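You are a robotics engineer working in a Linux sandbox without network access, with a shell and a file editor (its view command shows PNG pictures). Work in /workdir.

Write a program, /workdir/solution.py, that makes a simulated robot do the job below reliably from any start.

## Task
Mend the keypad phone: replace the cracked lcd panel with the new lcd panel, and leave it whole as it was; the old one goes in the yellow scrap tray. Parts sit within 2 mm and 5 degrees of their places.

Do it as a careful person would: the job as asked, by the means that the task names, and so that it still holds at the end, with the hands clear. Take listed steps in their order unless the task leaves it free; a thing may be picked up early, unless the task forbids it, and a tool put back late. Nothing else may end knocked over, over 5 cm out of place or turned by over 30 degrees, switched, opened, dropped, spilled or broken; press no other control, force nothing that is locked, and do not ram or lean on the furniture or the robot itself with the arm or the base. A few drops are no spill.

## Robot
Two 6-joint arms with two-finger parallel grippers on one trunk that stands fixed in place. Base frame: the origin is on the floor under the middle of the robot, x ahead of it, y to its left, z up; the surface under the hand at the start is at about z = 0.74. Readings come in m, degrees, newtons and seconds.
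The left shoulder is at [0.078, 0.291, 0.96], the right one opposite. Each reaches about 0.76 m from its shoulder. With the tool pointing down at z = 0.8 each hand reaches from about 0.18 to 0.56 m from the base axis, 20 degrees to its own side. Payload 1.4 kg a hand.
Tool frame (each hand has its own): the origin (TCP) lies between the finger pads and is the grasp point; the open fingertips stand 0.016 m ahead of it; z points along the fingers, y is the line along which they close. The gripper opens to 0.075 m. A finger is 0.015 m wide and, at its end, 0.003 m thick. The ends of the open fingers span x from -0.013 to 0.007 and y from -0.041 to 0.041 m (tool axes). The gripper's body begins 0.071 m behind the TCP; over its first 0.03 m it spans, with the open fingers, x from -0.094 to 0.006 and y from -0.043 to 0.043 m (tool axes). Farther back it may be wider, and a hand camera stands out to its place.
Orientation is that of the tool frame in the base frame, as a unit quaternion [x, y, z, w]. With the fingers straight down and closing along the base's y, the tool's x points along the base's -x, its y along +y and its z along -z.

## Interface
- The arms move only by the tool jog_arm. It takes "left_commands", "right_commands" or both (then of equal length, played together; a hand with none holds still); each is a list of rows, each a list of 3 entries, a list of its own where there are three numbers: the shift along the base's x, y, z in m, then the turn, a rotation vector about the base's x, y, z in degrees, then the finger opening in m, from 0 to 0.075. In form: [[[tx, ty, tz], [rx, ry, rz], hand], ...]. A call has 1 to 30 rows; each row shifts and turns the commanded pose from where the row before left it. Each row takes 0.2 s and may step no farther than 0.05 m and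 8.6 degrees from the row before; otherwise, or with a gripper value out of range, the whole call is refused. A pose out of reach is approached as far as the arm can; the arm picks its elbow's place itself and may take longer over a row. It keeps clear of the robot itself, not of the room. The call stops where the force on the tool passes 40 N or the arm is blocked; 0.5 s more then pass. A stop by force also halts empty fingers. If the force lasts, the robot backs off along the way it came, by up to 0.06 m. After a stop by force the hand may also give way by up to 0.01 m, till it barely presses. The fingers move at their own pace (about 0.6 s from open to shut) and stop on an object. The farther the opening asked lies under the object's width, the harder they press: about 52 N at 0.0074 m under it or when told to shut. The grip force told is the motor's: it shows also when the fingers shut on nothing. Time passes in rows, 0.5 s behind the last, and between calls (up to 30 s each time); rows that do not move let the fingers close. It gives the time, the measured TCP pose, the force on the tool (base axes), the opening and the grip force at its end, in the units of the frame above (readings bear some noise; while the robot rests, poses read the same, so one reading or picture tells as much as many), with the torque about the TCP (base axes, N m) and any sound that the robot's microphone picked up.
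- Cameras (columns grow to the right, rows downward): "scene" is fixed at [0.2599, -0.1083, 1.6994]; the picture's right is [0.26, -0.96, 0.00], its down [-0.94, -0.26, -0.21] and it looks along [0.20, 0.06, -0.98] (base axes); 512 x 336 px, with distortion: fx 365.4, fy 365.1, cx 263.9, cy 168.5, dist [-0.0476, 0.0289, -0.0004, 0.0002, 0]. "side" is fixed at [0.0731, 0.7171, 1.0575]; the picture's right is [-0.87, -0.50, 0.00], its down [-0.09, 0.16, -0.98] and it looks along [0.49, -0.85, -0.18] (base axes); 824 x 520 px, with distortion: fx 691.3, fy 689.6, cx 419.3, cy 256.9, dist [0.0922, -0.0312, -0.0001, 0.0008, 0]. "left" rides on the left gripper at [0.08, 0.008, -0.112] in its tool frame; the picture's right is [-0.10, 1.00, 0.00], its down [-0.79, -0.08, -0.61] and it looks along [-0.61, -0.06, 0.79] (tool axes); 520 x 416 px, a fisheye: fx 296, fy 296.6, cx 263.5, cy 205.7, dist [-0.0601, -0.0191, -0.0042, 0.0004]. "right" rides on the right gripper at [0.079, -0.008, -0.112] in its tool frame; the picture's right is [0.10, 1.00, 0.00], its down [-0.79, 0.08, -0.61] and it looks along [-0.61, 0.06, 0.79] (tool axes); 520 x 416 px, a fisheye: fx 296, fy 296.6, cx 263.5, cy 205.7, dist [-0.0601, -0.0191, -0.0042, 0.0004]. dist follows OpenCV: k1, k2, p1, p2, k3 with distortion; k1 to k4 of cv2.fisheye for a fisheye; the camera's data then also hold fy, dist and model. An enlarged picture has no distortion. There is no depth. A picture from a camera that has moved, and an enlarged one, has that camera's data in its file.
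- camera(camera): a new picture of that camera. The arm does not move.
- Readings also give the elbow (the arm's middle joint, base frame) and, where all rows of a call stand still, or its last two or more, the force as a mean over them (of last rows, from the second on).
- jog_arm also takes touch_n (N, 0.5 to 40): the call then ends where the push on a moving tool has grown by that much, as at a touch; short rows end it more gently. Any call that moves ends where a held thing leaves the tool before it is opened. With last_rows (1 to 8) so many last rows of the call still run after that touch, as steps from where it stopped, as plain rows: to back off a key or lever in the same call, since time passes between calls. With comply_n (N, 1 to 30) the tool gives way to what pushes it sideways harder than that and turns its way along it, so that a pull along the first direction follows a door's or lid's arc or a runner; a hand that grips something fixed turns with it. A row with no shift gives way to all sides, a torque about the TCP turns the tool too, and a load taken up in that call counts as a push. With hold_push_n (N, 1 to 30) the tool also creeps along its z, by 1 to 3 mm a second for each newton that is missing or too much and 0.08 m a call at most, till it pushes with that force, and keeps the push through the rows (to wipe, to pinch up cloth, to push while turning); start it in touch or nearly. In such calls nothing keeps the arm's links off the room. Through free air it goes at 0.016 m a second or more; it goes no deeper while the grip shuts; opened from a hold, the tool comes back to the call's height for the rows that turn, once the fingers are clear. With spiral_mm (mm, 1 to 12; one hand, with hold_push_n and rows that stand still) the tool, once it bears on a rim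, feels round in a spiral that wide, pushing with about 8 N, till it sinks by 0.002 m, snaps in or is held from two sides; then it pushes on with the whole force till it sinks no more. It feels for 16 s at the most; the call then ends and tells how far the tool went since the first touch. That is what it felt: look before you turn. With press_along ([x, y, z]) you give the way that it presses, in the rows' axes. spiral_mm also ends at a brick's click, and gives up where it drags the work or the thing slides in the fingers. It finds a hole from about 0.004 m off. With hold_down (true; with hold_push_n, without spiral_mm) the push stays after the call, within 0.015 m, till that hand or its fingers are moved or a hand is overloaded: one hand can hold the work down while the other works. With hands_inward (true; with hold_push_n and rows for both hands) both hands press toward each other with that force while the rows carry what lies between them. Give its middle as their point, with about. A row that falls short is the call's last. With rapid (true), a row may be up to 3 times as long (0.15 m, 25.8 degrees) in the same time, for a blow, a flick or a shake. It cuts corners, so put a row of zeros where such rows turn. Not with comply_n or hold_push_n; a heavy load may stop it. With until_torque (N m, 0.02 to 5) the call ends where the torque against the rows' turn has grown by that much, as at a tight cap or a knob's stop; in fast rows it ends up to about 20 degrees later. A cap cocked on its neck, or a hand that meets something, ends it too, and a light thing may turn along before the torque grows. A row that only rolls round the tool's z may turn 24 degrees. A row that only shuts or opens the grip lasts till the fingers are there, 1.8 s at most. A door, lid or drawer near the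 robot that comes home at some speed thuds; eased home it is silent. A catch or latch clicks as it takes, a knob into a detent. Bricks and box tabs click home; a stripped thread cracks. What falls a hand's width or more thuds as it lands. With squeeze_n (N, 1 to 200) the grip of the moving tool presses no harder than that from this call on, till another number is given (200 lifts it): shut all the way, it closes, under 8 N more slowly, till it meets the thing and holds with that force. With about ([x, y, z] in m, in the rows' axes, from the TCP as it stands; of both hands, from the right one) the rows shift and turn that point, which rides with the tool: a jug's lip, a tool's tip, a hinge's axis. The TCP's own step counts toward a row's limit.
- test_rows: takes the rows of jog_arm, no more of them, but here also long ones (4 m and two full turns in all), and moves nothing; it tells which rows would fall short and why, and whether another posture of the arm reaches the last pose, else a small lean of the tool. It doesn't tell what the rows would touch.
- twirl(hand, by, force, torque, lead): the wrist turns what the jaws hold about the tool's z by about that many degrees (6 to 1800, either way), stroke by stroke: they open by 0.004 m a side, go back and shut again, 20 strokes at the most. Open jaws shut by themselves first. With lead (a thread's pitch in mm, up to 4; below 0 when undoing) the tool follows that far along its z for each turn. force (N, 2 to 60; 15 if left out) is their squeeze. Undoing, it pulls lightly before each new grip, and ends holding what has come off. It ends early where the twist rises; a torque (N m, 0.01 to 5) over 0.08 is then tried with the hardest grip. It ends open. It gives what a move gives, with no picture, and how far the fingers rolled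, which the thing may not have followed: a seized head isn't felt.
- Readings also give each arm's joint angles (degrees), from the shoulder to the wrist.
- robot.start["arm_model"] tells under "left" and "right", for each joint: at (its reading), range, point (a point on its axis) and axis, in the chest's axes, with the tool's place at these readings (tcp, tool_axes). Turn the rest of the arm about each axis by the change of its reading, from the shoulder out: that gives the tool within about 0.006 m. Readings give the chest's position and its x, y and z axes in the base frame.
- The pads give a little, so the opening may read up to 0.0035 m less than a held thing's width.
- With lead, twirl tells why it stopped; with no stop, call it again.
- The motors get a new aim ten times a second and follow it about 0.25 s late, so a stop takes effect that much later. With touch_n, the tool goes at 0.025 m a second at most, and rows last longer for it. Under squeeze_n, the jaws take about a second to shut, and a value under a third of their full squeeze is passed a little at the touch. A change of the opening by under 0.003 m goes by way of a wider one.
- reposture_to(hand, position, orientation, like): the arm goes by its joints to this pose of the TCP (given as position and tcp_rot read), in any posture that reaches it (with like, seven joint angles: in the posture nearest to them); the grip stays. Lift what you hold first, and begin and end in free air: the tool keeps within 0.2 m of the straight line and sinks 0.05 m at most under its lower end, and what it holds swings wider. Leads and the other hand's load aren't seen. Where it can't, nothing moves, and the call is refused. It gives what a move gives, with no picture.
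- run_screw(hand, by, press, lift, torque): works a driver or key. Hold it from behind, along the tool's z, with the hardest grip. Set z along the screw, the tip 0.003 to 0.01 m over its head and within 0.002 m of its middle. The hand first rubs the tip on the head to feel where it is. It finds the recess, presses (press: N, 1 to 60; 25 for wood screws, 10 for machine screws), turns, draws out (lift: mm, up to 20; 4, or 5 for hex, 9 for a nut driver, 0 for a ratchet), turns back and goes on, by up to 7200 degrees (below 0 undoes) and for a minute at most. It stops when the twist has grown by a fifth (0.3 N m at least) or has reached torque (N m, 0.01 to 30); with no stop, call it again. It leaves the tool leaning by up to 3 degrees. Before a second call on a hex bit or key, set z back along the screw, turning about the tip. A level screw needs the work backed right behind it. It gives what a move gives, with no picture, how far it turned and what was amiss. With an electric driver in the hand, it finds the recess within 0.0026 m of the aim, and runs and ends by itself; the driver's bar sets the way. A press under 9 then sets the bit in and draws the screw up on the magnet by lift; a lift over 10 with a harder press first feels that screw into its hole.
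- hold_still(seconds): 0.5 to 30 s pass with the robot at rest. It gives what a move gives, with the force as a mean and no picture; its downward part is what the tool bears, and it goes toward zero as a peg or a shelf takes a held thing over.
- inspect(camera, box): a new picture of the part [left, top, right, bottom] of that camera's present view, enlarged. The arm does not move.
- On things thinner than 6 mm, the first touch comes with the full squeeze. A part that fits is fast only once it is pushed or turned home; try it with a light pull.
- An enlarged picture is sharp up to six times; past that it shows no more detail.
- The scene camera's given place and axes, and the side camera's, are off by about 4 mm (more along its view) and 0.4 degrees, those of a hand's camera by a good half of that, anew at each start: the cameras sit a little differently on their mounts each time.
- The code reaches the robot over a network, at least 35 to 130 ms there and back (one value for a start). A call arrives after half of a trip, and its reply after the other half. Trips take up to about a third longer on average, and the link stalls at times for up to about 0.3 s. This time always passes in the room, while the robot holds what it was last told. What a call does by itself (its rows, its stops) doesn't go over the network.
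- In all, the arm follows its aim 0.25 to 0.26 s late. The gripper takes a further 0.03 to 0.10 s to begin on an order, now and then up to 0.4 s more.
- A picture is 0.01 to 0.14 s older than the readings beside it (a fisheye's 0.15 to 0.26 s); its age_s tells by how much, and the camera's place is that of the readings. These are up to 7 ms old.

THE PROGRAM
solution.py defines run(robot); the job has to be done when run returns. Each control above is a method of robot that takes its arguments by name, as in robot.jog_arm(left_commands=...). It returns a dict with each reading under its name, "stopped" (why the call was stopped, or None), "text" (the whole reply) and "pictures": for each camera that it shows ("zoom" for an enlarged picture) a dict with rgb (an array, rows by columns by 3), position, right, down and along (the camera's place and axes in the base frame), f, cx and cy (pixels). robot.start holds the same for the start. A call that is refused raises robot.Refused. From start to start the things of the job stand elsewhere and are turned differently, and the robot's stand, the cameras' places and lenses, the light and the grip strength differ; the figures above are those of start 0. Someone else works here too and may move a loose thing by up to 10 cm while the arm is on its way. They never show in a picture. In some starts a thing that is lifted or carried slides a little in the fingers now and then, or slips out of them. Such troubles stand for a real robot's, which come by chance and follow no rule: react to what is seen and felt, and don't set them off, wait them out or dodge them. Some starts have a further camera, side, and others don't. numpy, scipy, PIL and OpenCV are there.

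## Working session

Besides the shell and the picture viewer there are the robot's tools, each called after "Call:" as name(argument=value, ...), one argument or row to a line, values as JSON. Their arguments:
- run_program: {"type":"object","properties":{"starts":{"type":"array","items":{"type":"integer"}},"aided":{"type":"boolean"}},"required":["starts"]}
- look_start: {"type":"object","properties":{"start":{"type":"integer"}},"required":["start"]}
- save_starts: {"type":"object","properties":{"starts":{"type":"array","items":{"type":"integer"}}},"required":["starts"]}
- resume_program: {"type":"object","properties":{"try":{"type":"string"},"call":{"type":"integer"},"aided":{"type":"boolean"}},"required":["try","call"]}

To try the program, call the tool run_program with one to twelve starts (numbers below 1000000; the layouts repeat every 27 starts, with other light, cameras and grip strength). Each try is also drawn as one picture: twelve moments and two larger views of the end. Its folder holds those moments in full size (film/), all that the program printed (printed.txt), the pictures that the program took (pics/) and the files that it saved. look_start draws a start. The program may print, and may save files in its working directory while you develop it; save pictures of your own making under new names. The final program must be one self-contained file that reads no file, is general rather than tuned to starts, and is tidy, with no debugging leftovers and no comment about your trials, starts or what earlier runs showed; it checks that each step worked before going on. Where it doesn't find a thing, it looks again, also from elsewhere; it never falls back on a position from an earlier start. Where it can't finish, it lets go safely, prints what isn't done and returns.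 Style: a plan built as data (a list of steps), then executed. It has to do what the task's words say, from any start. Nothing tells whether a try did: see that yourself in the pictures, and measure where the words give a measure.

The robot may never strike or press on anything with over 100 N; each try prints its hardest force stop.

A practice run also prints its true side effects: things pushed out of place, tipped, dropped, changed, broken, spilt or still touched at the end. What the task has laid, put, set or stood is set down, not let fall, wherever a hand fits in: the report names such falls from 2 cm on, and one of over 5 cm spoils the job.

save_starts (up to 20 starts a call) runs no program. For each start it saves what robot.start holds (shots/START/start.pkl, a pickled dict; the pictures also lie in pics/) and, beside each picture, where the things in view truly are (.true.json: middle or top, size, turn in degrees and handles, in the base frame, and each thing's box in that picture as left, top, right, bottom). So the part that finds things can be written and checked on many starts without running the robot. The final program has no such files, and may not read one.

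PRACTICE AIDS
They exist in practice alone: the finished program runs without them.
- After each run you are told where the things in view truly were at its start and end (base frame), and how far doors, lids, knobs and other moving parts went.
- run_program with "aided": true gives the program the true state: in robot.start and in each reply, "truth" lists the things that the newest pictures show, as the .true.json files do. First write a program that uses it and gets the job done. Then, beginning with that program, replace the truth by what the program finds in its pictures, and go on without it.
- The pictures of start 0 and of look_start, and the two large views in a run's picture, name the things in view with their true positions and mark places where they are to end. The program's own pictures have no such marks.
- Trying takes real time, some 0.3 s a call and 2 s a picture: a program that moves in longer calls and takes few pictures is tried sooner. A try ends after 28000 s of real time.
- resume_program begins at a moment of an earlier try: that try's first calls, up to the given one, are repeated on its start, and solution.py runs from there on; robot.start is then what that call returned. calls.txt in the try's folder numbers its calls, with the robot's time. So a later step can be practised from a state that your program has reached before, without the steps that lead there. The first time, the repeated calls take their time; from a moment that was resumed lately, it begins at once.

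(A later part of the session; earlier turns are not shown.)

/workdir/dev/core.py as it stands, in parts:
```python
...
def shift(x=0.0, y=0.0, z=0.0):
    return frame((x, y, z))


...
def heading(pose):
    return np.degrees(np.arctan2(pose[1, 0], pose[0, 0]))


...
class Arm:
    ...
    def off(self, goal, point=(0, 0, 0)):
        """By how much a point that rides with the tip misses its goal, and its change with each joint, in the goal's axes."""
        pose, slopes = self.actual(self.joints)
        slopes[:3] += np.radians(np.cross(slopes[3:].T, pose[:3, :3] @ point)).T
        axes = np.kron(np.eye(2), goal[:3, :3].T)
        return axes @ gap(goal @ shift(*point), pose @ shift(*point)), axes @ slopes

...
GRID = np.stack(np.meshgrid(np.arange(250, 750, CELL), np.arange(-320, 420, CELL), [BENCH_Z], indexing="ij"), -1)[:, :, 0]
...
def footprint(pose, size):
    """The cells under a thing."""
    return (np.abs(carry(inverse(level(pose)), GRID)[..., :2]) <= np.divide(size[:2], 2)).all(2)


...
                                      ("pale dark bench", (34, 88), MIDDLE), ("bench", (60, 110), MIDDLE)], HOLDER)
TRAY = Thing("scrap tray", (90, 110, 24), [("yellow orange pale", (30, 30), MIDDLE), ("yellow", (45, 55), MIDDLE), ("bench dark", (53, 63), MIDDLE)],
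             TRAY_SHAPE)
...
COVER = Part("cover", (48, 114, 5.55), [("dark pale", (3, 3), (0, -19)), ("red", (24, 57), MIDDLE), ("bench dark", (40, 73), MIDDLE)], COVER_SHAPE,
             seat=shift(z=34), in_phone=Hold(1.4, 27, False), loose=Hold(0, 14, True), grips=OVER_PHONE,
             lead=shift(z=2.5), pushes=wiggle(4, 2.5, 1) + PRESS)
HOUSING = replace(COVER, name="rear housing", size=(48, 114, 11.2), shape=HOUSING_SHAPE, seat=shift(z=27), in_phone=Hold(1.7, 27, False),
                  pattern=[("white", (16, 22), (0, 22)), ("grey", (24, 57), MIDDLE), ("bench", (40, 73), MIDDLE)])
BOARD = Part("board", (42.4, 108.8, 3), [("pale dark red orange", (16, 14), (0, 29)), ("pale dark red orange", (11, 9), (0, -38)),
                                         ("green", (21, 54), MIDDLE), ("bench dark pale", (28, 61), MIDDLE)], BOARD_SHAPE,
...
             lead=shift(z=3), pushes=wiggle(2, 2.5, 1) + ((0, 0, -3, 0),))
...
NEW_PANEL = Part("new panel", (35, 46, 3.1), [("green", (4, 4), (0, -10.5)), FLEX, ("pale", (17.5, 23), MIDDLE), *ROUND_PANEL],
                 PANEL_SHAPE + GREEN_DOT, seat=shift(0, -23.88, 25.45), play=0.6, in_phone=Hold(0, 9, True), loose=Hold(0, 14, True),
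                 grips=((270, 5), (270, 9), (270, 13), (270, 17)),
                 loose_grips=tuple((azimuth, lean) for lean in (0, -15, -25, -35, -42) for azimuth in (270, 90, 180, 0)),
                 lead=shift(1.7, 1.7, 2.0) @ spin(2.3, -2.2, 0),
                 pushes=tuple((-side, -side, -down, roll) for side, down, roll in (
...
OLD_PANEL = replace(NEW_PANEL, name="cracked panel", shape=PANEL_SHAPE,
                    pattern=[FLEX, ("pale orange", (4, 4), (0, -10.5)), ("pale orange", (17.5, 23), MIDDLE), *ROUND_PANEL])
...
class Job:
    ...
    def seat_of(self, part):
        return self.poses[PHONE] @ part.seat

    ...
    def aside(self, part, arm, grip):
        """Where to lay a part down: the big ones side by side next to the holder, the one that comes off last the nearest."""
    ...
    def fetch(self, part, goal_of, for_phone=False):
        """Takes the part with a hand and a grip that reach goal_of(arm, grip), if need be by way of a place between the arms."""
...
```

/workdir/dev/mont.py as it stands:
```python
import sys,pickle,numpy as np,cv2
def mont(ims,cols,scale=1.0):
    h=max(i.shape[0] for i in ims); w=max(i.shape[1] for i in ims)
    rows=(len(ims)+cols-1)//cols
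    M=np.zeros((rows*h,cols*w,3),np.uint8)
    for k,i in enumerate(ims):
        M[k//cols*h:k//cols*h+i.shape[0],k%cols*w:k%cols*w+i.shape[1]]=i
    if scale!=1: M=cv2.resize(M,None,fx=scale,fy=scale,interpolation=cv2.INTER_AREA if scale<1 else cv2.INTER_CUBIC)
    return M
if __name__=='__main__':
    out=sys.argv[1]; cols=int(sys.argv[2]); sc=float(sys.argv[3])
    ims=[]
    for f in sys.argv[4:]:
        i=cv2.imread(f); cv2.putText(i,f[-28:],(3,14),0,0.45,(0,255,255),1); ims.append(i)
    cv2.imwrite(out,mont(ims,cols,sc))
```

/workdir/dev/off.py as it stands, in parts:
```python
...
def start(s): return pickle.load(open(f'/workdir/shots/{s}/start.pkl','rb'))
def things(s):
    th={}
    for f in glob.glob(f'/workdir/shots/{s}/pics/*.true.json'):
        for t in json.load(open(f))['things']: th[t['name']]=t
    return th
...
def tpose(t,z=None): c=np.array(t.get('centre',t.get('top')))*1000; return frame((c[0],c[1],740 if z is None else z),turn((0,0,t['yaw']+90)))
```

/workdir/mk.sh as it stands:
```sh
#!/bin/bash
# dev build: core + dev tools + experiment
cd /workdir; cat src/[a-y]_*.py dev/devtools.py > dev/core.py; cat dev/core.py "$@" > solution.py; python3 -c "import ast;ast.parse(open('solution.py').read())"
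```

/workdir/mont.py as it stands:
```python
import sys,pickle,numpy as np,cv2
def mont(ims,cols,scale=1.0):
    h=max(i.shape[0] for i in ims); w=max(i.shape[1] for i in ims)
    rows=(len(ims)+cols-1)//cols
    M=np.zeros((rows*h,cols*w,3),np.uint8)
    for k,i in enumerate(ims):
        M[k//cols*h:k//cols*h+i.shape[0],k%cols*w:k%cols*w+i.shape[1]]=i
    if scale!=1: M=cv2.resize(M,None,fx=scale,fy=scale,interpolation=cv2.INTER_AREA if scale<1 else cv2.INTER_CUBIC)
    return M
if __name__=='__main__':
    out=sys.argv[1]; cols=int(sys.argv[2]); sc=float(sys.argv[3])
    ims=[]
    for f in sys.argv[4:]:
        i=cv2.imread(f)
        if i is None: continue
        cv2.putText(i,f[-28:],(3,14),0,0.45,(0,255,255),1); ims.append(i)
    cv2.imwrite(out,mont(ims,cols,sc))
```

```bash
cd /workdir; cat src/c_shapes.py src/e_bench.py src/f_parts.py; cat dev/ehead.py dev/all.py dev/devtools.py; cat dev/sum.sh dev/slides.py dev/r.sh; cat dev/t17.py
```

```text
# ---------------------------------------------------------------- shapes (mm)
# The holder's frame stands on the bench under the middle of the phone: x across it, y toward the keypad end.

HOLDER = Shape(rectangle((-33.55, 33.55), (-87.55, 87.55), 8, 5.8, 5, slack=0.5)
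               + rectangle((-13, 13), (-70, -58), 25.9, pitch=2.5, sides="swe")
               + rectangle((-13, 13), (58, 70), 25.9, pitch=2.5, sides="nwe")
               + circle(-25, -78, 9.8, 4) + circle(25, -78, 9.8, 4) + circle(-25, 78, 9.8, 4) + circle(25, 78, 9.8, 4),
               [((-24.3, -57.3, 23), (24.3, 57.3, 26.5)), ((-12.8, -69.8, 9), (12.8, 69.8, 25.5)), ((-7, -88, 12), (7, -70, 28))])
OPEN_FRONT = Shape(rectangle((-17.97, 17.97), (4.16, 46.16), 27.95, slack=0.2) + rectangle((-24, 24), (-57, 57), 26.4, 7.3, slack=0.05))

# A loose thing's frame lies in the middle of its underside.
COVER_SHAPE = Shape(rectangle((-24, 24), (-57, 57), 5.55, 7.3) + circle(0, -18.78, 5.55, 4.7, 16)
                    + rectangle((-7, 7), (-42.9, -32.65), 5.55, pitch=1.8, sides="ns", slack=1)
                    + rectangle((-17, 17), (-56.5, 0), 5.55, sides="s", slack=1), [((-24, -57, 0), (24, 57, 5.4))])
HOUSING_SHAPE = Shape(rectangle((-24, 24), (-57, 57), 7.2, 7.3) + rectangle((-21.7, 21.7), (-55, -7.4), 11.2, 5.2, sides="nwe")
                      + circle(0, -18.95, 11.2, 2.96) + rectangle((-17.05, 17.05), (-1.9, 46.2), 11, pitch=3, slack=1)
                      + rectangle((-18.7, 18.7), (46.3, 55.3), 10.1, pitch=3, sides="n"),
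                      [((-23.8, -56.8, 0), (23.8, 56.8, 7)), ((-21.5, -54.8, 6), (21.5, -7.7, 10.9)), ((-16.8, -8, 6), (16.8, 54, 10))])
BOARD_SHAPE = Shape(rectangle((-21.2, 21.2), (-54.4, 54.4), 1, 4.5, slack=0.3)
                    + rectangle((-14.05, 11.9), (-4.7, 10.15), 2, pitch=2.5, slack=0.3)
                    + rectangle((-17.05, 16.8), (14.3, 44.1), 2, pitch=3, slack=0.3) + ellipse(0, -38, 5.2, 8.05, 5.55, 20),
                    [((-21.2, -54.4, -0.2), (21.2, 54.4, 0.8))])
PANEL_SHAPE = Shape(rectangle((-17.52, 17.52), (-23, 23), 3.1, pitch=2.5) + foot((-17.5, 17.5), (-23, 23), 0, pitch=4)
                    + rectangle((-17.52, 17.52), (-23, 23), 3.1, pitch=4, sides="s", slack=1)
                    + rectangle((-10, 10), (11, 23), 3.2, pitch=2, sides="swe", slack=1), [((-17.5, -23, 0), (17.5, 23, 3))])
GREEN_DOT = Shape(circle(0, -10.57, 3.2, 6, 28))
TRAY_SHAPE = Shape(rectangle((-45, 45), (-55, 55), 24, 10, 50) + rectangle((-45, 45), (-55, 55), 0, 10, 50))

# A finger's outline as its hand's camera sees it: (tool x, distance outside the opening, tool z), from the tool's end.
FINGER_LINES = (((4.0, 0.18, 0), (-3.0, 0.18, 0), 4), ((-7.7, 0.18, -3.25), (-16.7, 0.15, -13.5), 8),
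                ((6.35, 3.15, -3.15), (6.25, 7.2, -26), 10), ((6.4, 8.7, -30.9), (6.5, 12.9, -41.1), 8),
                ((6.1, 1.2, -0.2), (6.1, 2.0, -0.2), 3))
TCP_TO_TIP = shift(z=16)


def finger_shape(opening):
    points, along = [], []
    for side, (start, end, count) in itertools.product((-1, 1), FINGER_LINES):
        start, end = (np.array([x, side * (opening / 2 + out), z]) for x, out, z in (start, end))
        points += list(np.linspace(start, end, count))
        along += [(end - start) / np.linalg.norm(end - start)] * count
    return Shape(Outline(points, along, np.zeros((len(points), 3)), 1.0))


def hand_blocks(tip, opening):
    """Boxes round the fingers and the gripper's body."""
    blocks = [(tip, (-110, -60, -130), (9, 60, -72))]
    for side, (back, thick, low, high) in itertools.product(
            (-1, 1), ((-12, 5, -7, 1), (-21, 7, -17, -7), (-33, 10, -30, -17), (-55, 16, -45, -30), (-95, 26, -75, -45))):
        ys = sorted((side * (opening / 2 - 0.7), side * (opening / 2 + thick)))
        blocks.append((tip, (back, ys[0], low), (7.5, ys[1], high)))
    return blocks


# ---------------------------------------------------------------- the bench from above, by colour

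BENCH_Z = 740.0
CELL = 2.0
GRID = np.stack(np.meshgrid(np.arange(250, 750, CELL), np.arange(-320, 420, CELL), [BENCH_Z], indexing="ij"), -1)[:, :, 0]
BENCH_RGB = np.array([0.28, 0.43, 0.60], np.float32)
# Hue (degrees), saturation and value ranges in a picture balanced on the bench's blue.
COLOURS = {"bench": ((190, 230), (0.3, 1), (0.25, 0.9)), "red": ((-25, 14), (0.35, 1), (0.2, 9)),
           "orange": ((10, 40), (0.28, 1), (0.15, 9)), "yellow": ((32, 62), (0.45, 1), (0.2, 9)),
           "green": ((100, 175), (0.25, 1), (0.1, 9)), "pale": ((-180, 180), (0, 0.3), (0.3, 9)),
           "white": ((-180, 180), (0, 0.3), (0.6, 9)), "grey": ((-180, 180), (0, 0.35), (0, 0.6)),
           "dark": ((-180, 180), (0, 0.75), (0, 0.42))}


def colours_in(picture, rgb):
    """For each colour, which of these samples from the picture have it."""
    blue = picture.rgb[picture.rgb[..., 2] > 1.15 * picture.rgb[..., 0] + 15]
    gain = BENCH_RGB / np.median(blue, axis=0) if len(blue) > 500 else np.float32(1 / 255)
    hue, saturation, value = np.moveaxis(cv2.cvtColor(rgb * gain, cv2.COLOR_RGB2HSV), 2, 0)
    return {name: ((hue - h[0]) % 360 <= h[1] - h[0]) & (s[0] <= saturation) & (saturation <= s[1]) & (v[0] <= value) & (value <= v[1])
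            for name, (h, s, v) in COLOURS.items()}


def colours_at(picture, points):
    return colours_in(picture, picture.sample(picture.project(points.reshape(-1, 3)).reshape(*points.shape[:2], 2)))


def cover_patch(picture, colour, points, pose, span):
    """The level pose near pose at which the hull of a thing's points covers its colour and no bench, and how well it does."""
    colours = colours_in(picture, picture.rgb[::3, ::3])
    votes = colours[colour].astype(int) - colours["bench"]

    def covered(trial):
        hull = cv2.convexHull((picture.project(carry(trial, points)) * 16 / 3).astype(np.int32))
        return cv2.fillConvexPoly(np.zeros(votes.shape, np.uint8), hull, 1, shift=4) > 0

    for step in np.geomspace(span / 2, 0.5, 16):
        trials = [pose @ shift(x, y) @ spin(z=angle) for x, y, angle in itertools.product((0, -step, step), repeat=3)]
        pose = max(trials, key=lambda trial: votes[covered(trial)].sum())
    inside = covered(pose)
    return Fit(pose, votes[inside].sum() / max(colours[colour].sum(), 0.2 * inside.sum(), 1))


class TopView:
    """What pictures show on a level plane over the bench, cell by cell."""

    def __init__(self, pictures, height=0.0, blocks=()):
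        self.known = np.zeros(GRID.shape[:2], bool)
        self.colours = {name: self.known for name in COLOURS}
        points = (GRID + (0, 0, height)).reshape(-1, 3)
        for picture in pictures:
            eye = picture.pose[:3, 3]
            steep = np.hypot(*(points - eye)[:, :2].T) < 1.8 * (eye[2] - points[:, 2])
            shown = steep & picture.holds(picture.project(points), 0)
            shown[shown] = ~screened(eye, points[shown], blocks)
            fresh = shown.reshape(self.known.shape) & ~self.known
            self.colours = {name: self.colours[name] | (has & fresh)
                            for name, has in colours_at(picture, points.reshape(GRID.shape)).items()}
            self.known = self.known | fresh

    def spots(self, pattern, keep=3):
        """The level poses at which a pattern of (colours, half size, centre) patches fits best, with their scores."""
        reach = int(max(np.hypot(*np.add(half, np.abs(centre))) for _, half, centre in pattern) / CELL) + 1
        cells = np.stack(np.meshgrid(*2 * [np.arange(-reach, reach + 1) * CELL], indexing="ij"), -1)
        layers = [(np.any([self.colours[name] for name in names.split()], axis=0) + 0.4 * ~self.known).astype(np.float32)
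                  for names, _, _ in pattern]
        angles, scores = np.arange(0, 360, 7.5), []
        for angle in angles:
            own, covered, score, total = cells @ turn((0, 0, angle))[:2, :2], False, 0.0, 0.0
            for layer, (_, half, centre) in zip(layers, pattern):
                inside = (np.abs(own - centre) <= half).all(2)
                kernel, covered = (inside & ~covered).astype(np.float32), covered | inside
                weight = float(kernel.sum()) ** 0.3
                match = cv2.filter2D(layer, -1, kernel / kernel.sum(), borderType=cv2.BORDER_CONSTANT)
                score, total = score + weight * np.log(0.05 + 0.95 * match), total + weight
            scores.append(np.exp(score / total))
        best, turns = np.max(scores, axis=0), angles[np.argmax(scores, axis=0)]
        peaks = np.flatnonzero(best >= cv2.dilate(best, np.ones((21, 21))))
        return [(best.flat[peak], frame(GRID.reshape(-1, 3)[peak], turn((0, 0, turns.flat[peak]))))
                for peak in peaks[np.argsort(-best.flat[peaks])[:keep]]]


def footprint(pose, size):
    """The cells under a thing."""
    return (np.abs(carry(inverse(level(pose)), GRID)[..., :2]) <= np.divide(size[:2], 2)).all(2)


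# ---------------------------------------------------------------- the things of the job

@dataclass(eq=False)
class Thing:
    name: str
    size: tuple
    pattern: list  # (colours, half size, centre) patches as seen from above; the earlier ones cover the later
    shape: Shape = None

    def corners(self, pose):
        return carry(pose, corners((-self.size[0] / 2, -self.size[1] / 2, 0), np.multiply(self.size, (0.5, 0.5, 1))))


@dataclass
class Hold:
    """How the fingers come to a part."""
    height: float  # of the fingertips over the part's underside
    spare: float  # opening beyond the part's width
    lands: bool  # whether the fingertips are set on what lies beside the part


@dataclass(eq=False)
class Part(Thing):
    seat: np.ndarray = None  # its place in the holder's frame
    play: float = 1.3  # how far its corners may lie beside that place
    squeeze: float = 25.0
    in_phone: Hold = None
    loose: Hold = None
    grips: tuple = ()  # (azimuth, lean) of the hand in the part's frame that suit the phone, the best first
    loose_grips: tuple = ()  # further ones for moves that keep away from the phone
    lead: np.ndarray = None  # where, from its seat, it first touches the phone on its way in
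    pushes: tuple = ()  # (force along the holder's x, y, z in N, roll in degrees) that bring it home from there


def wiggle(down, side, roll, count=8):
    angles = np.arange(count) * 2 * np.pi / count
    return tuple((side * np.cos(angle), side * np.sin(angle), -down, roll * np.sin(2 * angle)) for angle in angles)


PRESS = tuple((0, 0, -down, 0) for down in (8, 13, 18, 18, 12, 6))
MIDDLE = (0, 0)
PHONE = Thing("phone", (68, 176, 34), [("dark pale", (3, 3), (0, -19)), ("red", (24, 57), MIDDLE),
                                      ("pale dark bench", (34, 88), MIDDLE), ("bench", (60, 110), MIDDLE)], HOLDER)
TRAY = Thing("scrap tray", (90, 110, 24), [("yellow orange pale", (30, 30), MIDDLE), ("yellow", (45, 55), MIDDLE), ("bench dark", (53, 63), MIDDLE)],
             TRAY_SHAPE)
TRAY_FLOOR = 4.0
OVER_PHONE = ((270, 0), (270, 5), (270, 10), (270, 14))
COVER = Part("cover", (48, 114, 5.55), [("dark pale", (3, 3), (0, -19)), ("red", (24, 57), MIDDLE), ("bench dark", (40, 73), MIDDLE)], COVER_SHAPE,
             seat=shift(z=34), in_phone=Hold(1.4, 27, False), loose=Hold(0, 14, True), grips=OVER_PHONE,
             lead=shift(z=2.5), pushes=wiggle(4, 2.5, 1) + PRESS)
HOUSING = replace(COVER, name="rear housing", size=(48, 114, 11.2), shape=HOUSING_SHAPE, seat=shift(z=27), in_phone=Hold(1.7, 27, False),
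                  pattern=[("white", (16, 22), (0, 22)), ("grey", (24, 57), MIDDLE), ("bench", (40, 73), MIDDLE)])
BOARD = Part("board", (42.4, 108.8, 3), [("pale dark red orange", (16, 14), (0, 29)), ("pale dark red orange", (11, 9), (0, -38)),
                                         ("green", (21, 54), MIDDLE), ("bench dark pale", (28, 61), MIDDLE)], BOARD_SHAPE,
             seat=shift(z=28.5), squeeze=15, in_phone=Hold(-2, 3.8, True), loose=Hold(0, 10, True), grips=OVER_PHONE,
             lead=shift(z=3), pushes=wiggle(2, 2.5, 1) + ((0, 0, -3, 0),))
FLEX = ("orange red", (9, 5), (0, 17))
ROUND_PANEL = ("bench dark yellow", (23, 28), MIDDLE), ("bench yellow", (42, 48), MIDDLE)
NEW_PANEL = Part("new panel", (35, 46, 3.1), [("green", (4, 4), (0, -10.5)), FLEX, ("pale", (17.5, 23), MIDDLE), *ROUND_PANEL],
                 PANEL_SHAPE + GREEN_DOT, seat=shift(0, -23.88, 25.45), play=0.6, in_phone=Hold(0, 9, True), loose=Hold(0, 14, True),
                 grips=((270, 5), (270, 9), (270, 13), (270, 17)),
                 loose_grips=tuple((azimuth, lean) for lean in (0, -15, -25, -35, -42) for azimuth in (270, 90, 180, 0)),
                 lead=shift(1.7, 1.7, 2.0) @ spin(2.3, -2.2, 0),
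                 pushes=tuple((-side, -side, -down, roll) for side, down, roll in (
                     (1, 1, 0), (1.5, 1, 0), (2, 1, 0), (2.5, 1, 0), (2.5, 1, 0), (2.5, 2.5, 0), (2.5, 3.5, 0.8), (2.5, 3.5, 1.5), (2.5, 3.5, 0),
                     (2.5, 4.5, -0.8), (2.5, 4.5, -1.5), (2.5, 4.5, 0), (2.5, 5.5, 0.8), (2.5, 5.5, 1.5), (2.5, 5.5, 0), (2.5, 6, -1.5), (2.5, 6, 0))))
OLD_PANEL = replace(NEW_PANEL, name="cracked panel", shape=PANEL_SHAPE,
                    pattern=[FLEX, ("pale orange", (4, 4), (0, -10.5)), ("pale orange", (17.5, 23), MIDDLE), *ROUND_PANEL])
PANELS = (OLD_PANEL, NEW_PANEL)
PARTS = (*PANELS, BOARD, HOUSING, COVER)

def run(robot):
    rec=Recorder(robot)
    try: main(rec)
    finally: save_all(rec)
def main(robot):
    job=robot.job=Job(robot); steps(job)
import pickle as _pk, os as _os
np.set_printoptions(precision=2,suppress=True,linewidth=250,floatmode='fixed')
_TF=[]; _REC=[]
def trace(*a):
    if not _TF: _TF.append(open('trace.txt','w'))
    print(*[round(float(x),2) if isinstance(x,(float,np.floating)) else x for x in a],flush=True,file=_TF[0])
_TG=[]
def trace2(*a):
    if not _TG: _TG.append(open('trace2.txt','w'))
    print(_REC[0].n if _REC else '',*a,flush=True,file=_TG[0])
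THINGS={t.name:t for t in (PHONE,TRAY,*PARTS)}
def arm_state(a): return {k:v for k,v in vars(a).items() if k not in('robot','lens','reply')}
def job_state(j):
    d={k:v for k,v in vars(j).items() if k not in('robot','arms','scene','poses','load','bare','strange','fast')}
    return dict(arms=[arm_state(a) for a in j.arms],poses={t.name:p for t,p in j.poses.items()},load=j.load and (j.load[0].side,j.load[1].name,j.load[2]),more=d)
class Recorder:
    def __init__(s,robot): s.r=robot; s.start=robot.start; s.Refused=robot.Refused; s.log=[]; s.n=0; s.job=None; s.states={}; _REC.append(s)
    def keep(s):
        if s.job: s.states[s.n]=_pk.dumps(job_state(s.job))
    def __getattr__(s,name):
        def f(**kw):
            s.keep()
            r=getattr(s.r,name)(**kw); s.n+=1
            s.log.append((name,kw,{k:v for k,v in r.items() if k!='pictures'}))
            if r.get('stopped') or r.get('heard'): trace('  [call %d]'%s.n,r.get('stopped'),r.get('heard'))
            return r
        return f
SNAPS={}
def snap(tag,picture,**more):
    k='%03d%s'%(_REC[0].n if _REC else 0,tag); SNAPS[k]=dict(vars(picture),**more); SNAPS[k]['rgb']=picture.rgb.astype(np.uint8)
def save_all(rec):
    rec.keep(); _pk.dump(dict(start=rec.start,log=rec.log,snaps=SNAPS,states=rec.states,room=(rec.job.bare,rec.job.strange) if rec.job else None),open('log.pkl','wb'))
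def show(a,tag=''): trace(tag,'n',a.robot.n,'tip',a.tip[:3,3],'aim-q',a.aim-a.joints,'F',a.force,'w',a.width)
def resume(robot,run,call):
    d=_pk.load(open('/workdir/runs/%s/log.pkl'%run,'rb')); robot.start=d['start']; robot.n=call
    st=_pk.loads(d['states'][call]); j=robot.job=Job(robot); j.bare,j.strange=d["room"]; j.__dict__.update(st['more'])
    for a,v in zip(j.arms,st['arms']): a.__dict__.update(v)
    j.poses={THINGS[k]:p for k,p in st['poses'].items()}
    if st['load']: j.load=(j.arms[st['load'][0]=='right'],THINGS[st['load'][1]],st['load'][2])
    return j
def steps(job,first=0,last=99):
    for step in PLAN[first:last]:
        trace('=====',step[0],'n',job.robot.n)
        if not carry_out(job,*step): print('not done:',step[0]); trace('GAVE UP'); return
    trace('===== end n',job.robot.n)
def fixed(job,cam,tag,lo,hi,M=None):
    P=Picture(job.robot.start['pictures'][cam]); p=Picture(job.robot.inspect(camera=cam,box=P.box_round(carry(job.poses[PHONE] if M is None else M,corners(lo,hi)),5))['pictures']['zoom']); snap(tag,p)
#!/bin/bash
for d in "$@"; do for r in /workdir/runs/${d}_*; do echo "## $(basename $r)"; grep -a "=====\|TROUBLE\|GAVE\|\[call\|relay" $r/trace.txt | sed 's/===== //; s/^\([a-z]* [a-z]* [a-z]* [a-z]*\)[a-z ,]* n \([0-9]*\)$/\1@\2/' | tr '\n' ';' | cut -c1-1800; echo; grep -a -A12 Traceback $r/printed.txt | tail -8; done; done
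import re,sys,glob
import numpy as np
for run in sys.argv[1:]:
  for f in sorted(glob.glob(f'/workdir/runs/{run}_*/trace.txt')):
    o=[]; first=False; n=0
    for l in open(f,errors='ignore'):
        if l.startswith('PICK'): first=True; n+=1
        m=re.match(r'  load (.*?) ([\d.]+) \d+ w ([\d.]+) moved \[(.*?)\]',l)
        if m:
            v=np.array(m[4].split(),float)
            if np.abs(v[:3]).max()>1.2 or np.abs(v[3:]).max()>2.5: o.append(f"{m[1].split()[-1]}{'(1st)' if first else ''} {m[2]} {np.round(v,1).tolist()}")
            first=False
        if 'left the tool' in l and '[call' in l: o.append('DROP')
    print(f.split('/')[-2],'picks',n,'; '.join(o))
#!/bin/bash
# r.sh run call first [last] : build a resuming solution
cat > /workdir/dev/res.py <<X
def main(robot):
    job=resume(robot,'$1',$2); steps(job,$3,${4:-99})
X
/workdir/mk.sh dev/ehead.py dev/res.py
from off import *
class R: pass
for s in range(27):
    r=R(); r.start=start(s); j=Job(r); th=things(s)
    pics=[j.scene]
    c=TopView(pics).colours
    j.bare=np.ones(GRID.shape[:2],bool); j.strange=np.zeros(GRID.shape[:2],bool)
    y0=th['front housing']['centre'][1]*1000
    j.strange|=footprint(shift(480,y0-400,740),(100,200))
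    j.poses[PHONE]=shift(530,y0,740); j.poses[TRAY]=tpose(th['scrap tray']); j.poses[NEW_PANEL]=tpose(th['new lcd panel'])
    stop=frame(j.between_arms,turn((0,0,-90)))
    m,a,g=j.best_way(OLD_PANEL,stop,OLD_PANEL.loose_grips+OLD_PANEL.grips,j.in_tray); T=j.in_tray(a,g)
    m2,a2,g2=j.best_way(NEW_PANEL,j.poses[NEW_PANEL],OLD_PANEL.loose_grips+OLD_PANEL.grips,lambda *_:stop)
    print(s,'tray',round(m,1),a.side,g,round(tilt(T)),'panel',round(m2,1),a2.side,g2)
```

```bash
cd /workdir; ./mk.sh dev/ehead.py dev/all.py; cd dev; timeout 550 python3 t17.py; nproc
```

```text
0 tray 2.0 left (270, 0) 0 panel -21.7 right (180, -15)
1 tray 1.8 right (270, -15) 6 panel 2.0 right (270, 0)
2 tray 1.8 right (270, -15) 6 panel 2.0 right (270, 0)
3 tray 1.4 right (270, -35) 6 panel 1.1 left (180, -42)
4 tray 1.8 right (270, -15) 12 panel 2.0 right (270, 0)
5 tray 1.8 right (270, -15) 6 panel 2.0 right (270, 0)
6 tray 1.6 left (270, -25) 12 panel -0.1 right (270, -35)
7 tray 2.0 right (270, 0) 12 panel 2.0 right (270, 0)
8 tray 1.8 right (270, -15) 6 panel 2.0 right (270, 0)
9 tray 2.0 left (270, 0) 0 panel 2.0 right (270, 0)
10 tray 1.8 right (270, -15) 6 panel 2.0 right (270, 0)
11 tray 2.0 left (270, 0) 0 panel -26.6 right (180, -25)
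12 tray 1.6 left (270, -25) 12 panel 2.0 right (270, 0)
13 tray 1.6 left (270, -25) 12 panel 1.8 right (270, -15)
14 tray 1.8 right (270, -15) 6 panel 2.0 right (270, 0)
15 tray 1.6 left (270, -25) 12 panel 2.0 left (270, 0)
16 tray 1.8 right (270, -15) 0 panel 2.0 right (270, 0)
17 tray 1.8 right (270, -15) 6 panel 2.0 right (270, 0)
18 tray 2.0 left (270, 0) 0 panel -26.6 right (180, -25)
19 tray 1.8 right (270, -15) 6 panel 2.0 right (270, 0)
20 tray 1.8 right (270, -15) 0 panel 2.0 right (270, 0)
21 tray 2.0 left (270, 0) 0 panel 1.3 left (180, -35)
22 tray 2.0 left (270, 0) 0 panel -21.7 right (180, -15)
23 tray 1.8 right (270, -15) 6 panel 2.0 left (270, 0)
24 tray 1.8 right (270, -15) 6 panel 2.0 left (270, 0)
25 tray 1.8 right (270, -15) 0 panel 2.0 right (270, 0)
26 tray 1.8 right (270, -15) 12 panel 2.0 right (270, 0)
2
```

```bash
cd /workdir/dev; cat off.py; cat > t25.py <<'X'
from off import *
import off
class R: n=0
L=[]
off.trace=lambda *a:None
import core
def tr(*a):
    L.append(' '.join(str(np.round(x,1)) if isinstance(x,(float,np.floating,np.ndarray)) else str(x) for x in a))
core.trace=tr
for s in map(int,sys.argv[1:] or range(27)):
    r=R(); r.start=start(s); j=Job(r); th=things(s)
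    j.bare=np.ones(GRID.shape[:2],bool); j.strange=np.zeros(GRID.shape[:2],bool)
    y0=th['front housing']['centre'][1]*1000
    j.strange|=footprint(shift(480,y0-400,740),(100,200))
    j.poses[PHONE]=shift(530,y0,740); j.poses[TRAY]=tpose(th['scrap tray']); j.poses[NEW_PANEL]=tpose(th['new lcd panel'])
    j.poses[OLD_PANEL]=j.seat_of(OLD_PANEL)
    cur=[None]
    def pick(part,arm,grip): cur[0]=part; j.poses.pop(part)
    def sd(p): j.poses[cur[0]]=p
    j.pick=pick; j.set_down=sd
    for part in (COVER,HOUSING,BOARD):
        j.poses[part]=j.seat_of(part)
    L.clear()
    try:
        for part in (COVER,HOUSING,BOARD):
            a,g=j.fetch(part,lambda a,g:j.aside(part,a,g)); j.poses[part]=j.aside(part,a,g)
        L.append('|')
        j.fetch(OLD_PANEL,j.in_tray); L.append('|')
        j.fetch(NEW_PANEL,lambda *_:j.seat_of(NEW_PANEL),True)
    except Trouble as t: L.append(str(t))
    print(s,y0,np.round(tpose(th['new lcd panel'])[:2,3]),round(heading(tpose(th['new lcd panel']))),'; '.join(L).replace('direct ',''),flush=True)
X
timeout 570 python3 t25.py
```

```text
import sys,pickle,json,glob
sys.path.insert(0,'/workdir/dev'); sys.path.insert(0,'/workdir')
from core import *
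from mont import mont
def start(s): return pickle.load(open(f'/workdir/shots/{s}/start.pkl','rb'))
def things(s):
    th={}
    for f in glob.glob(f'/workdir/shots/{s}/pics/*.true.json'):
        for t in json.load(open(f))['things']: th[t['name']]=t
    return th
def log(run):
    g=sorted(glob.glob(f'/workdir/runs/{run}*/log.pkl')); return pickle.load(open(g[0],'rb'))
def pic(d):
    p=Picture.__new__(Picture); p.__dict__.update(d); p.rgb=p.rgb.astype(np.float32); return p
def snaps(run): return {k:pic(v) for k,v in log(run)['snaps'].items()}
def ortho(p,M,z,xr,yr,res=0.1,gain=1,tick=5,label=''):
    "view of the plane z of the frame M; columns along +y, rows along +x"
    X,Y=np.meshgrid(np.arange(xr[0],xr[1],res),np.arange(yr[0],yr[1],res),indexing='ij')
    u=p.project(carry(M,np.c_[X.ravel(),Y.ravel(),np.full(X.size,z)])).reshape(*X.shape,2).astype(np.float32)
    im=cv2.remap(p.rgb[...,::-1].astype(np.uint8),u[...,0],u[...,1],cv2.INTER_CUBIC)
    if gain!=1: im=(255*(im/255.)**(1/gain)).astype(np.uint8)
    im=np.ascontiguousarray(im); st=max(1,tick//5)
    for y in range(int(np.ceil(yr[0])),int(yr[1])):
        if y%st: continue
        c=int(round((y-yr[0])/res)); cv2.line(im,(c,0),(c,12 if y%tick==0 else 5),(0,255,255),1)
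        if y%tick==0: cv2.putText(im,str(y),(c-8,24),0,.38,(0,255,255),1)
    for x in range(int(np.ceil(xr[0])),int(xr[1])):
        if x%st: continue
        c=int(round((x-xr[0])/res)); cv2.line(im,(0,c),(12 if x%tick==0 else 5,c),(0,255,255),1)
        if x%tick==0: cv2.putText(im,str(x),(14,c+4),0,.38,(0,255,255),1)
    if label: cv2.putText(im,label,(40,im.shape[0]-8),0,.5,(255,0,255),1)
    return im
def draw(p,P,col=(0,255,0),sc=2,im=None,gain=1):
    if im is None:
        im=cv2.resize(p.rgb[...,::-1].astype(np.uint8),None,fx=sc,fy=sc,interpolation=cv2.INTER_CUBIC)
        if gain!=1: im=(255*(im/255.)**(1/gain)).astype(np.uint8)
    for u in p.project(P):
        if np.abs(u).max()<5000: cv2.circle(im,tuple(np.round(((u+.5)*sc-.5)*16).astype(int)),18,col,-1,cv2.LINE_AA,4)
    return im
def out(ims,cols,sc=1,name='m'): cv2.imwrite(f'/workdir/v/{name}.jpg',mont(ims,cols,sc),[1,92])
F0=shift(530,92,740)
from scipy.optimize import least_squares
def shapefit(S,Ms,model,s0,free,rngs=(8,5,3,2,2),blocks=lambda k:(),refine=(),own=lambda s:()):
    "S: name->Picture, Ms: name->pose of the model. Fits shape parameters (and poses named in refine)."
    s=dict(s0); Ms=dict(Ms); groups=sorted(set(refine.values())) if refine else []
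    for rng in rngs:
        obs={}
        for k,M in Ms.items():
            p=S[k]; o=model(s).at(M); eye=p.pose[:3,3]; sight=eye-o.points
            facing=(sight*o.outward).sum(1)/np.linalg.norm(sight,axis=1); u=p.project(o.points)
            bl=list(blocks(k))+[(M,a,b) for a,b in own(s)]+(hand_blocks(p.tip,getattr(p,'width',75)) if hasattr(p,'tip') else [])
            ok=(facing<o.slack)&p.holds(u,6)&~screened(eye,o.points,bl)
            t=p.project(o.points+0.05*o.along)-u; n=t[:,::-1]*(1,-1)/(np.linalg.norm(t,axis=1)[:,None]+1e-9)
            off,st=find_edges(p,u,n,rng); ok&=st>2.5
            obs[k]=((u+n*off[:,None])[ok],n[ok],ok)
        def res(x):
            t=dict(s); t.update(zip(free,x)); P=model(t).points; r=[]
            for k,M in Ms.items():
                e,n,ok=obs[k]
                if k in refine: i=groups.index(refine[k]); M=M@nudged(x[len(free)+6*i:len(free)+6*i+6])
                if ok.any(): r.append(((S[k].project(carry(M,P[ok]))-e)*n).sum(1))
            r.append(0.1*(x[:len(free)]-[s0[f] for f in free])); r.append(x[len(free):]*0.3)
            return np.concatenate(r)
        o=least_squares(res,np.r_[[s[f] for f in free],np.zeros(6*len(groups))],loss='cauchy',f_scale=max(0.4,rng/5),max_nfev=20)
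        s.update(zip(free,o.x))
        for k in refine:
            i=groups.index(refine[k]); Ms[k]=Ms[k]@nudged(o.x[len(free)+6*i:len(free)+6*i+6])
    print({f:round(float(s[f]),2) for f in free},'med',round(np.median(np.abs(o.fun)),2),len(o.fun))
    return s,Ms
def rlog(name): return pickle.load(open(f'/workdir/runs/{name}/log.pkl','rb'))
def rsn(name): return {k:pic(v) for k,v in rlog(name)['snaps'].items()}
def tpose(t,z=None): c=np.array(t.get('centre',t.get('top')))*1000; return frame((c[0],c[1],740 if z is None else z),turn((0,0,t['yaw']+90)))
0 92.0 [549.00 -59.00] 33 2.0 left (270, 0); 2.0 left (270, 0); 2.0 left (270, 0); |; 2.0 left (270, 5); |; -40.7 left (270, 13); relay 1.7 [308.00 -28.00 740.00] -60.0 right (180, -15) left (270, 5)
1 42.0 [ 468.00 -131.00] -13 2.0 left (270, 5); 2.0 left (270, 5); 2.0 left (270, 5); |; -640.5 right (270, 5); relay 1.8 [350.00   0.00 740.00] -90.0 left (270, 13) right (270, -15); |; -33.8 left (270, 17); relay 1.9 [350.00   0.00 740.00] -90.0 right (270, 0) left (270, 13)
2 142.0 [456.00 -69.00] 8 2.0 left (270, 0); 2.0 left (270, 0); 2.0 left (270, 0); |; -873.9 left (270, 5); relay 1.8 [350.00   0.00 740.00] -90.0 left (270, 5) right (270, -15); |; -19.2 left (270, 17); relay 2.0 [350.00   0.00 740.00] -90.0 right (270, 0) left (270, 5)
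3 92.0 [536.00 -62.00] 18 2.0 left (270, 0); 2.0 left (270, 0); 2.0 left (270, 0); |; -919.3 right (270, 5); relay 1.4 [350.00   0.00 740.00] -90.0 left (270, 5) right (270, -35); |; -24.7 left (270, 17); relay 1.1 [350.00   0.00 740.00] -90.0 left (180, -42) left (270, 5)
4 92.0 [ 480.00 -130.00] -34 2.0 left (270, 0); 2.0 left (270, 0); 2.0 left (270, 0); |; -921.8 right (270, 5); relay 1.8 [350.00   0.00 740.00] -90.0 left (270, 5) right (270, -15); |; -61.9 right (270, 13); relay 2.0 [350.00   0.00 740.00] -90.0 right (270, 0) left (270, 5)
5 142.0 [448.00 -32.00] 24 2.0 left (270, 0); 2.0 left (270, 0); 2.0 left (270, 0); |; -1091.2 left (270, 5); relay 1.8 [350.00   0.00 740.00] -90.0 left (270, 5) right (270, -15); |; -34.3 left (270, 17); relay 2.0 [350.00   0.00 740.00] -90.0 right (270, 0) left (270, 5)
6 142.0 [605.00 -87.00] -17 2.0 left (270, 0); 2.0 left (270, 0); 2.0 left (270, 0); |; -908.9 left (270, 5); relay 1.6 [350.00   0.00 740.00] -90.0 left (270, 5) left (270, -25); |; -793.8 right (270, 5); relay 1.3 [350.00   0.00 740.00] -30.0 right (180, -35) left (270, 5)
7 42.0 [ 449.00 -165.00] -27 2.0 left (270, 5); 2.0 left (270, 5); 2.0 left (270, 5); |; -637.2 right (270, 5); relay 1.9 [350.00   0.00 740.00] -90.0 left (270, 13) right (270, 0); |; -291.1 left (270, 17); relay 1.9 [350.00   0.00 740.00] -90.0 right (270, 0) left (270, 13)
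8 42.0 [ 422.00 -123.00] 16 2.0 left (270, 5); 2.0 left (270, 5); 2.0 left (270, 5); |; -637.7 right (270, 5); relay 1.8 [350.00   0.00 740.00] -90.0 left (270, 13) right (270, -15); |; -36.0 left (270, 17); relay 1.9 [350.00   0.00 740.00] -90.0 right (270, 0) left (270, 13)
9 42.0 [455.00 -26.00] -8 2.0 left (270, 5); 2.0 left (270, 5); 2.0 left (270, 5); |; 1.9 left (270, 13); |; 1.9 left (270, 13)
10 42.0 [397.00 -42.00] -1 2.0 left (270, 5); 2.0 left (270, 5); 2.0 left (270, 5); |; -640.5 right (270, 5); relay 1.8 [344.00   0.00 740.00] -90.0 left (270, 13) right (270, -15); |; -10.6 left (270, 17); relay 1.9 [350.00   0.00 740.00] -90.0 right (270, 0) left (270, 13)
11 42.0 [ 595.00 -139.00] 2 2.0 left (270, 5); 2.0 left (270, 5); 2.0 left (270, 5); |; 1.9 left (270, 13); |; -379.6 right (270, 5); relay 1.5 [324.00 -20.00 740.00] -60.0 right (180, -25) left (270, 13)
12 142.0 [470.00 -89.00] -12 2.0 left (270, 0); 2.0 left (270, 0); 2.0 left (270, 0); |; -1017.8 left (270, 5); relay 1.6 [350.00   0.00 740.00] -90.0 left (270, 5) left (270, -25); |; 1.8 left (270, 17)
13 142.0 [506.00 -23.00] 13 2.0 left (270, 0); 2.0 left (270, 0); 2.0 left (270, 0); |; -1047.1 left (270, 5); relay 1.6 [350.00   0.00 740.00] -90.0 left (270, 5) left (270, -25); |; -17.0 left (270, 17); relay 1.8 [350.00   0.00 740.00] -90.0 right (270, -15) left (270, 5)
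14 42.0 [448.00 -47.00] 33 2.0 left (270, 5); 2.0 left (270, 5); 2.0 left (270, 5); |; -637.5 right (270, 5); relay 1.8 [350.00   0.00 740.00] -90.0 left (270, 13) right (270, -15); |; -46.4 left (270, 17); relay 1.9 [350.00   0.00 740.00] -90.0 right (270, 0) left (270, 13)
15 142.0 [442.00  72.00] -16 2.0 left (270, 0); 2.0 left (270, 0); 2.0 left (270, 0); |; -1057.3 left (270, 5); relay 1.6 [350.00   0.00 740.00] -90.0 left (270, 5) left (270, -25); |; 2.0 left (270, 5)
16 42.0 [ 430.00 -149.00] -15 2.0 left (270, 5); 2.0 left (270, 5); 2.0 left (270, 5); |; -638.8 right (270, 5); relay 1.8 [350.00   0.00 740.00] -90.0 left (270, 13) right (270, -15); |; -2.4 left (270, 17); relay 1.9 [350.00   0.00 740.00] -90.0 right (270, 0) left (270, 13)
17 42.0 [437.00 -40.00] 30 2.0 left (270, 5); 2.0 left (270, 5); 2.0 left (270, 5); |; -635.4 right (270, 5); relay 1.8 [350.00   0.00 740.00] -90.0 left (270, 13) right (270, -15); |; -43.1 left (270, 17); relay 1.9 [350.00   0.00 740.00] -90.0 right (270, 0) left (270, 13)
18 42.0 [ 609.00 -138.00] 10 2.0 left (270, 5); 2.0 left (270, 5); 2.0 left (270, 5); |; 1.9 left (270, 13); |; -415.9 right (270, 5); relay 1.5 [298.00 -66.00 740.00] -60.0 right (180, -25) left (270, 13)
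19 42.0 [410.00 -64.00] -11 2.0 left (270, 5); 2.0 left (270, 5); 2.0 left (270, 5); |; -635.5 right (270, 5); relay 1.8 [350.00   0.00 740.00] -90.0 left (270, 13) right (270, -15); |; -0.5 left (270, 17)
20 42.0 [420.00 -43.00] -1 2.0 left (270, 5); 2.0 left (270, 5); 2.0 left (270, 5); |; -638.4 right (270, 5); relay 1.8 [350.00   0.00 740.00] -90.0 left (270, 13) right (270, -15); |; -8.8 left (270, 17); relay 1.9 [350.00   0.00 740.00] -90.0 right (270, 0) left (270, 13)
21 92.0 [585.00 -36.00] -21 2.0 left (270, 0); 2.0 left (270, 0); 2.0 left (270, 0); |; 2.0 left (270, 5); |; -620.1 left (270, 17); relay 1.3 [312.00 -20.00 740.00] -90.0 left (180, -35) left (270, 5)
22 142.0 [534.00 -25.00] 37 2.0 left (270, 0); 2.0 left (270, 0); 2.0 left (270, 0); |; 2.0 left (270, 5); |; -43.0 left (270, 13); relay 1.6 [350.00   0.00 740.00] -60.0 left (90, -25) left (270, 5)
23 143.0 [391.00  53.00] -17 2.0 left (270, 0); 2.0 left (270, 0); 2.0 left (270, 0); |; -968.7 left (270, 5); relay 1.8 [346.00  -6.00 740.00] -90.0 left (270, 5) right (270, -15); |; 2.0 left (270, 5)
24 42.0 [441.00 -26.00] -30 2.0 left (270, 5); 2.0 left (270, 5); 2.0 left (270, 5); |; -638.6 right (270, 5); relay 1.8 [350.00   0.00 740.00] -90.0 left (270, 13) right (270, -15); |; 1.9 left (270, 13)
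25 42.0 [ 437.00 -108.00] -33 2.0 left (270, 5); 2.0 left (270, 5); 2.0 left (270, 5); |; -636.2 right (270, 5); relay 1.8 [350.00   0.00 740.00] -90.0 left (270, 13) right (270, -15); |; -45.8 left (270, 17); relay 1.9 [350.00   0.00 740.00] -90.0 right (270, 0) left (270, 13)
26 42.0 [ 503.00 -207.00] 24 2.0 left (270, 5); 2.0 left (270, 5); 2.0 left (270, 5); |; -638.2 right (270, 5); relay 1.8 [350.00   0.00 740.00] -90.0 left (270, 13) right (270, -15); |; -285.5 left (270, 17); relay 1.9 [350.00   0.00 740.00] -90.0 right (270, 0) left (270, 13)
```

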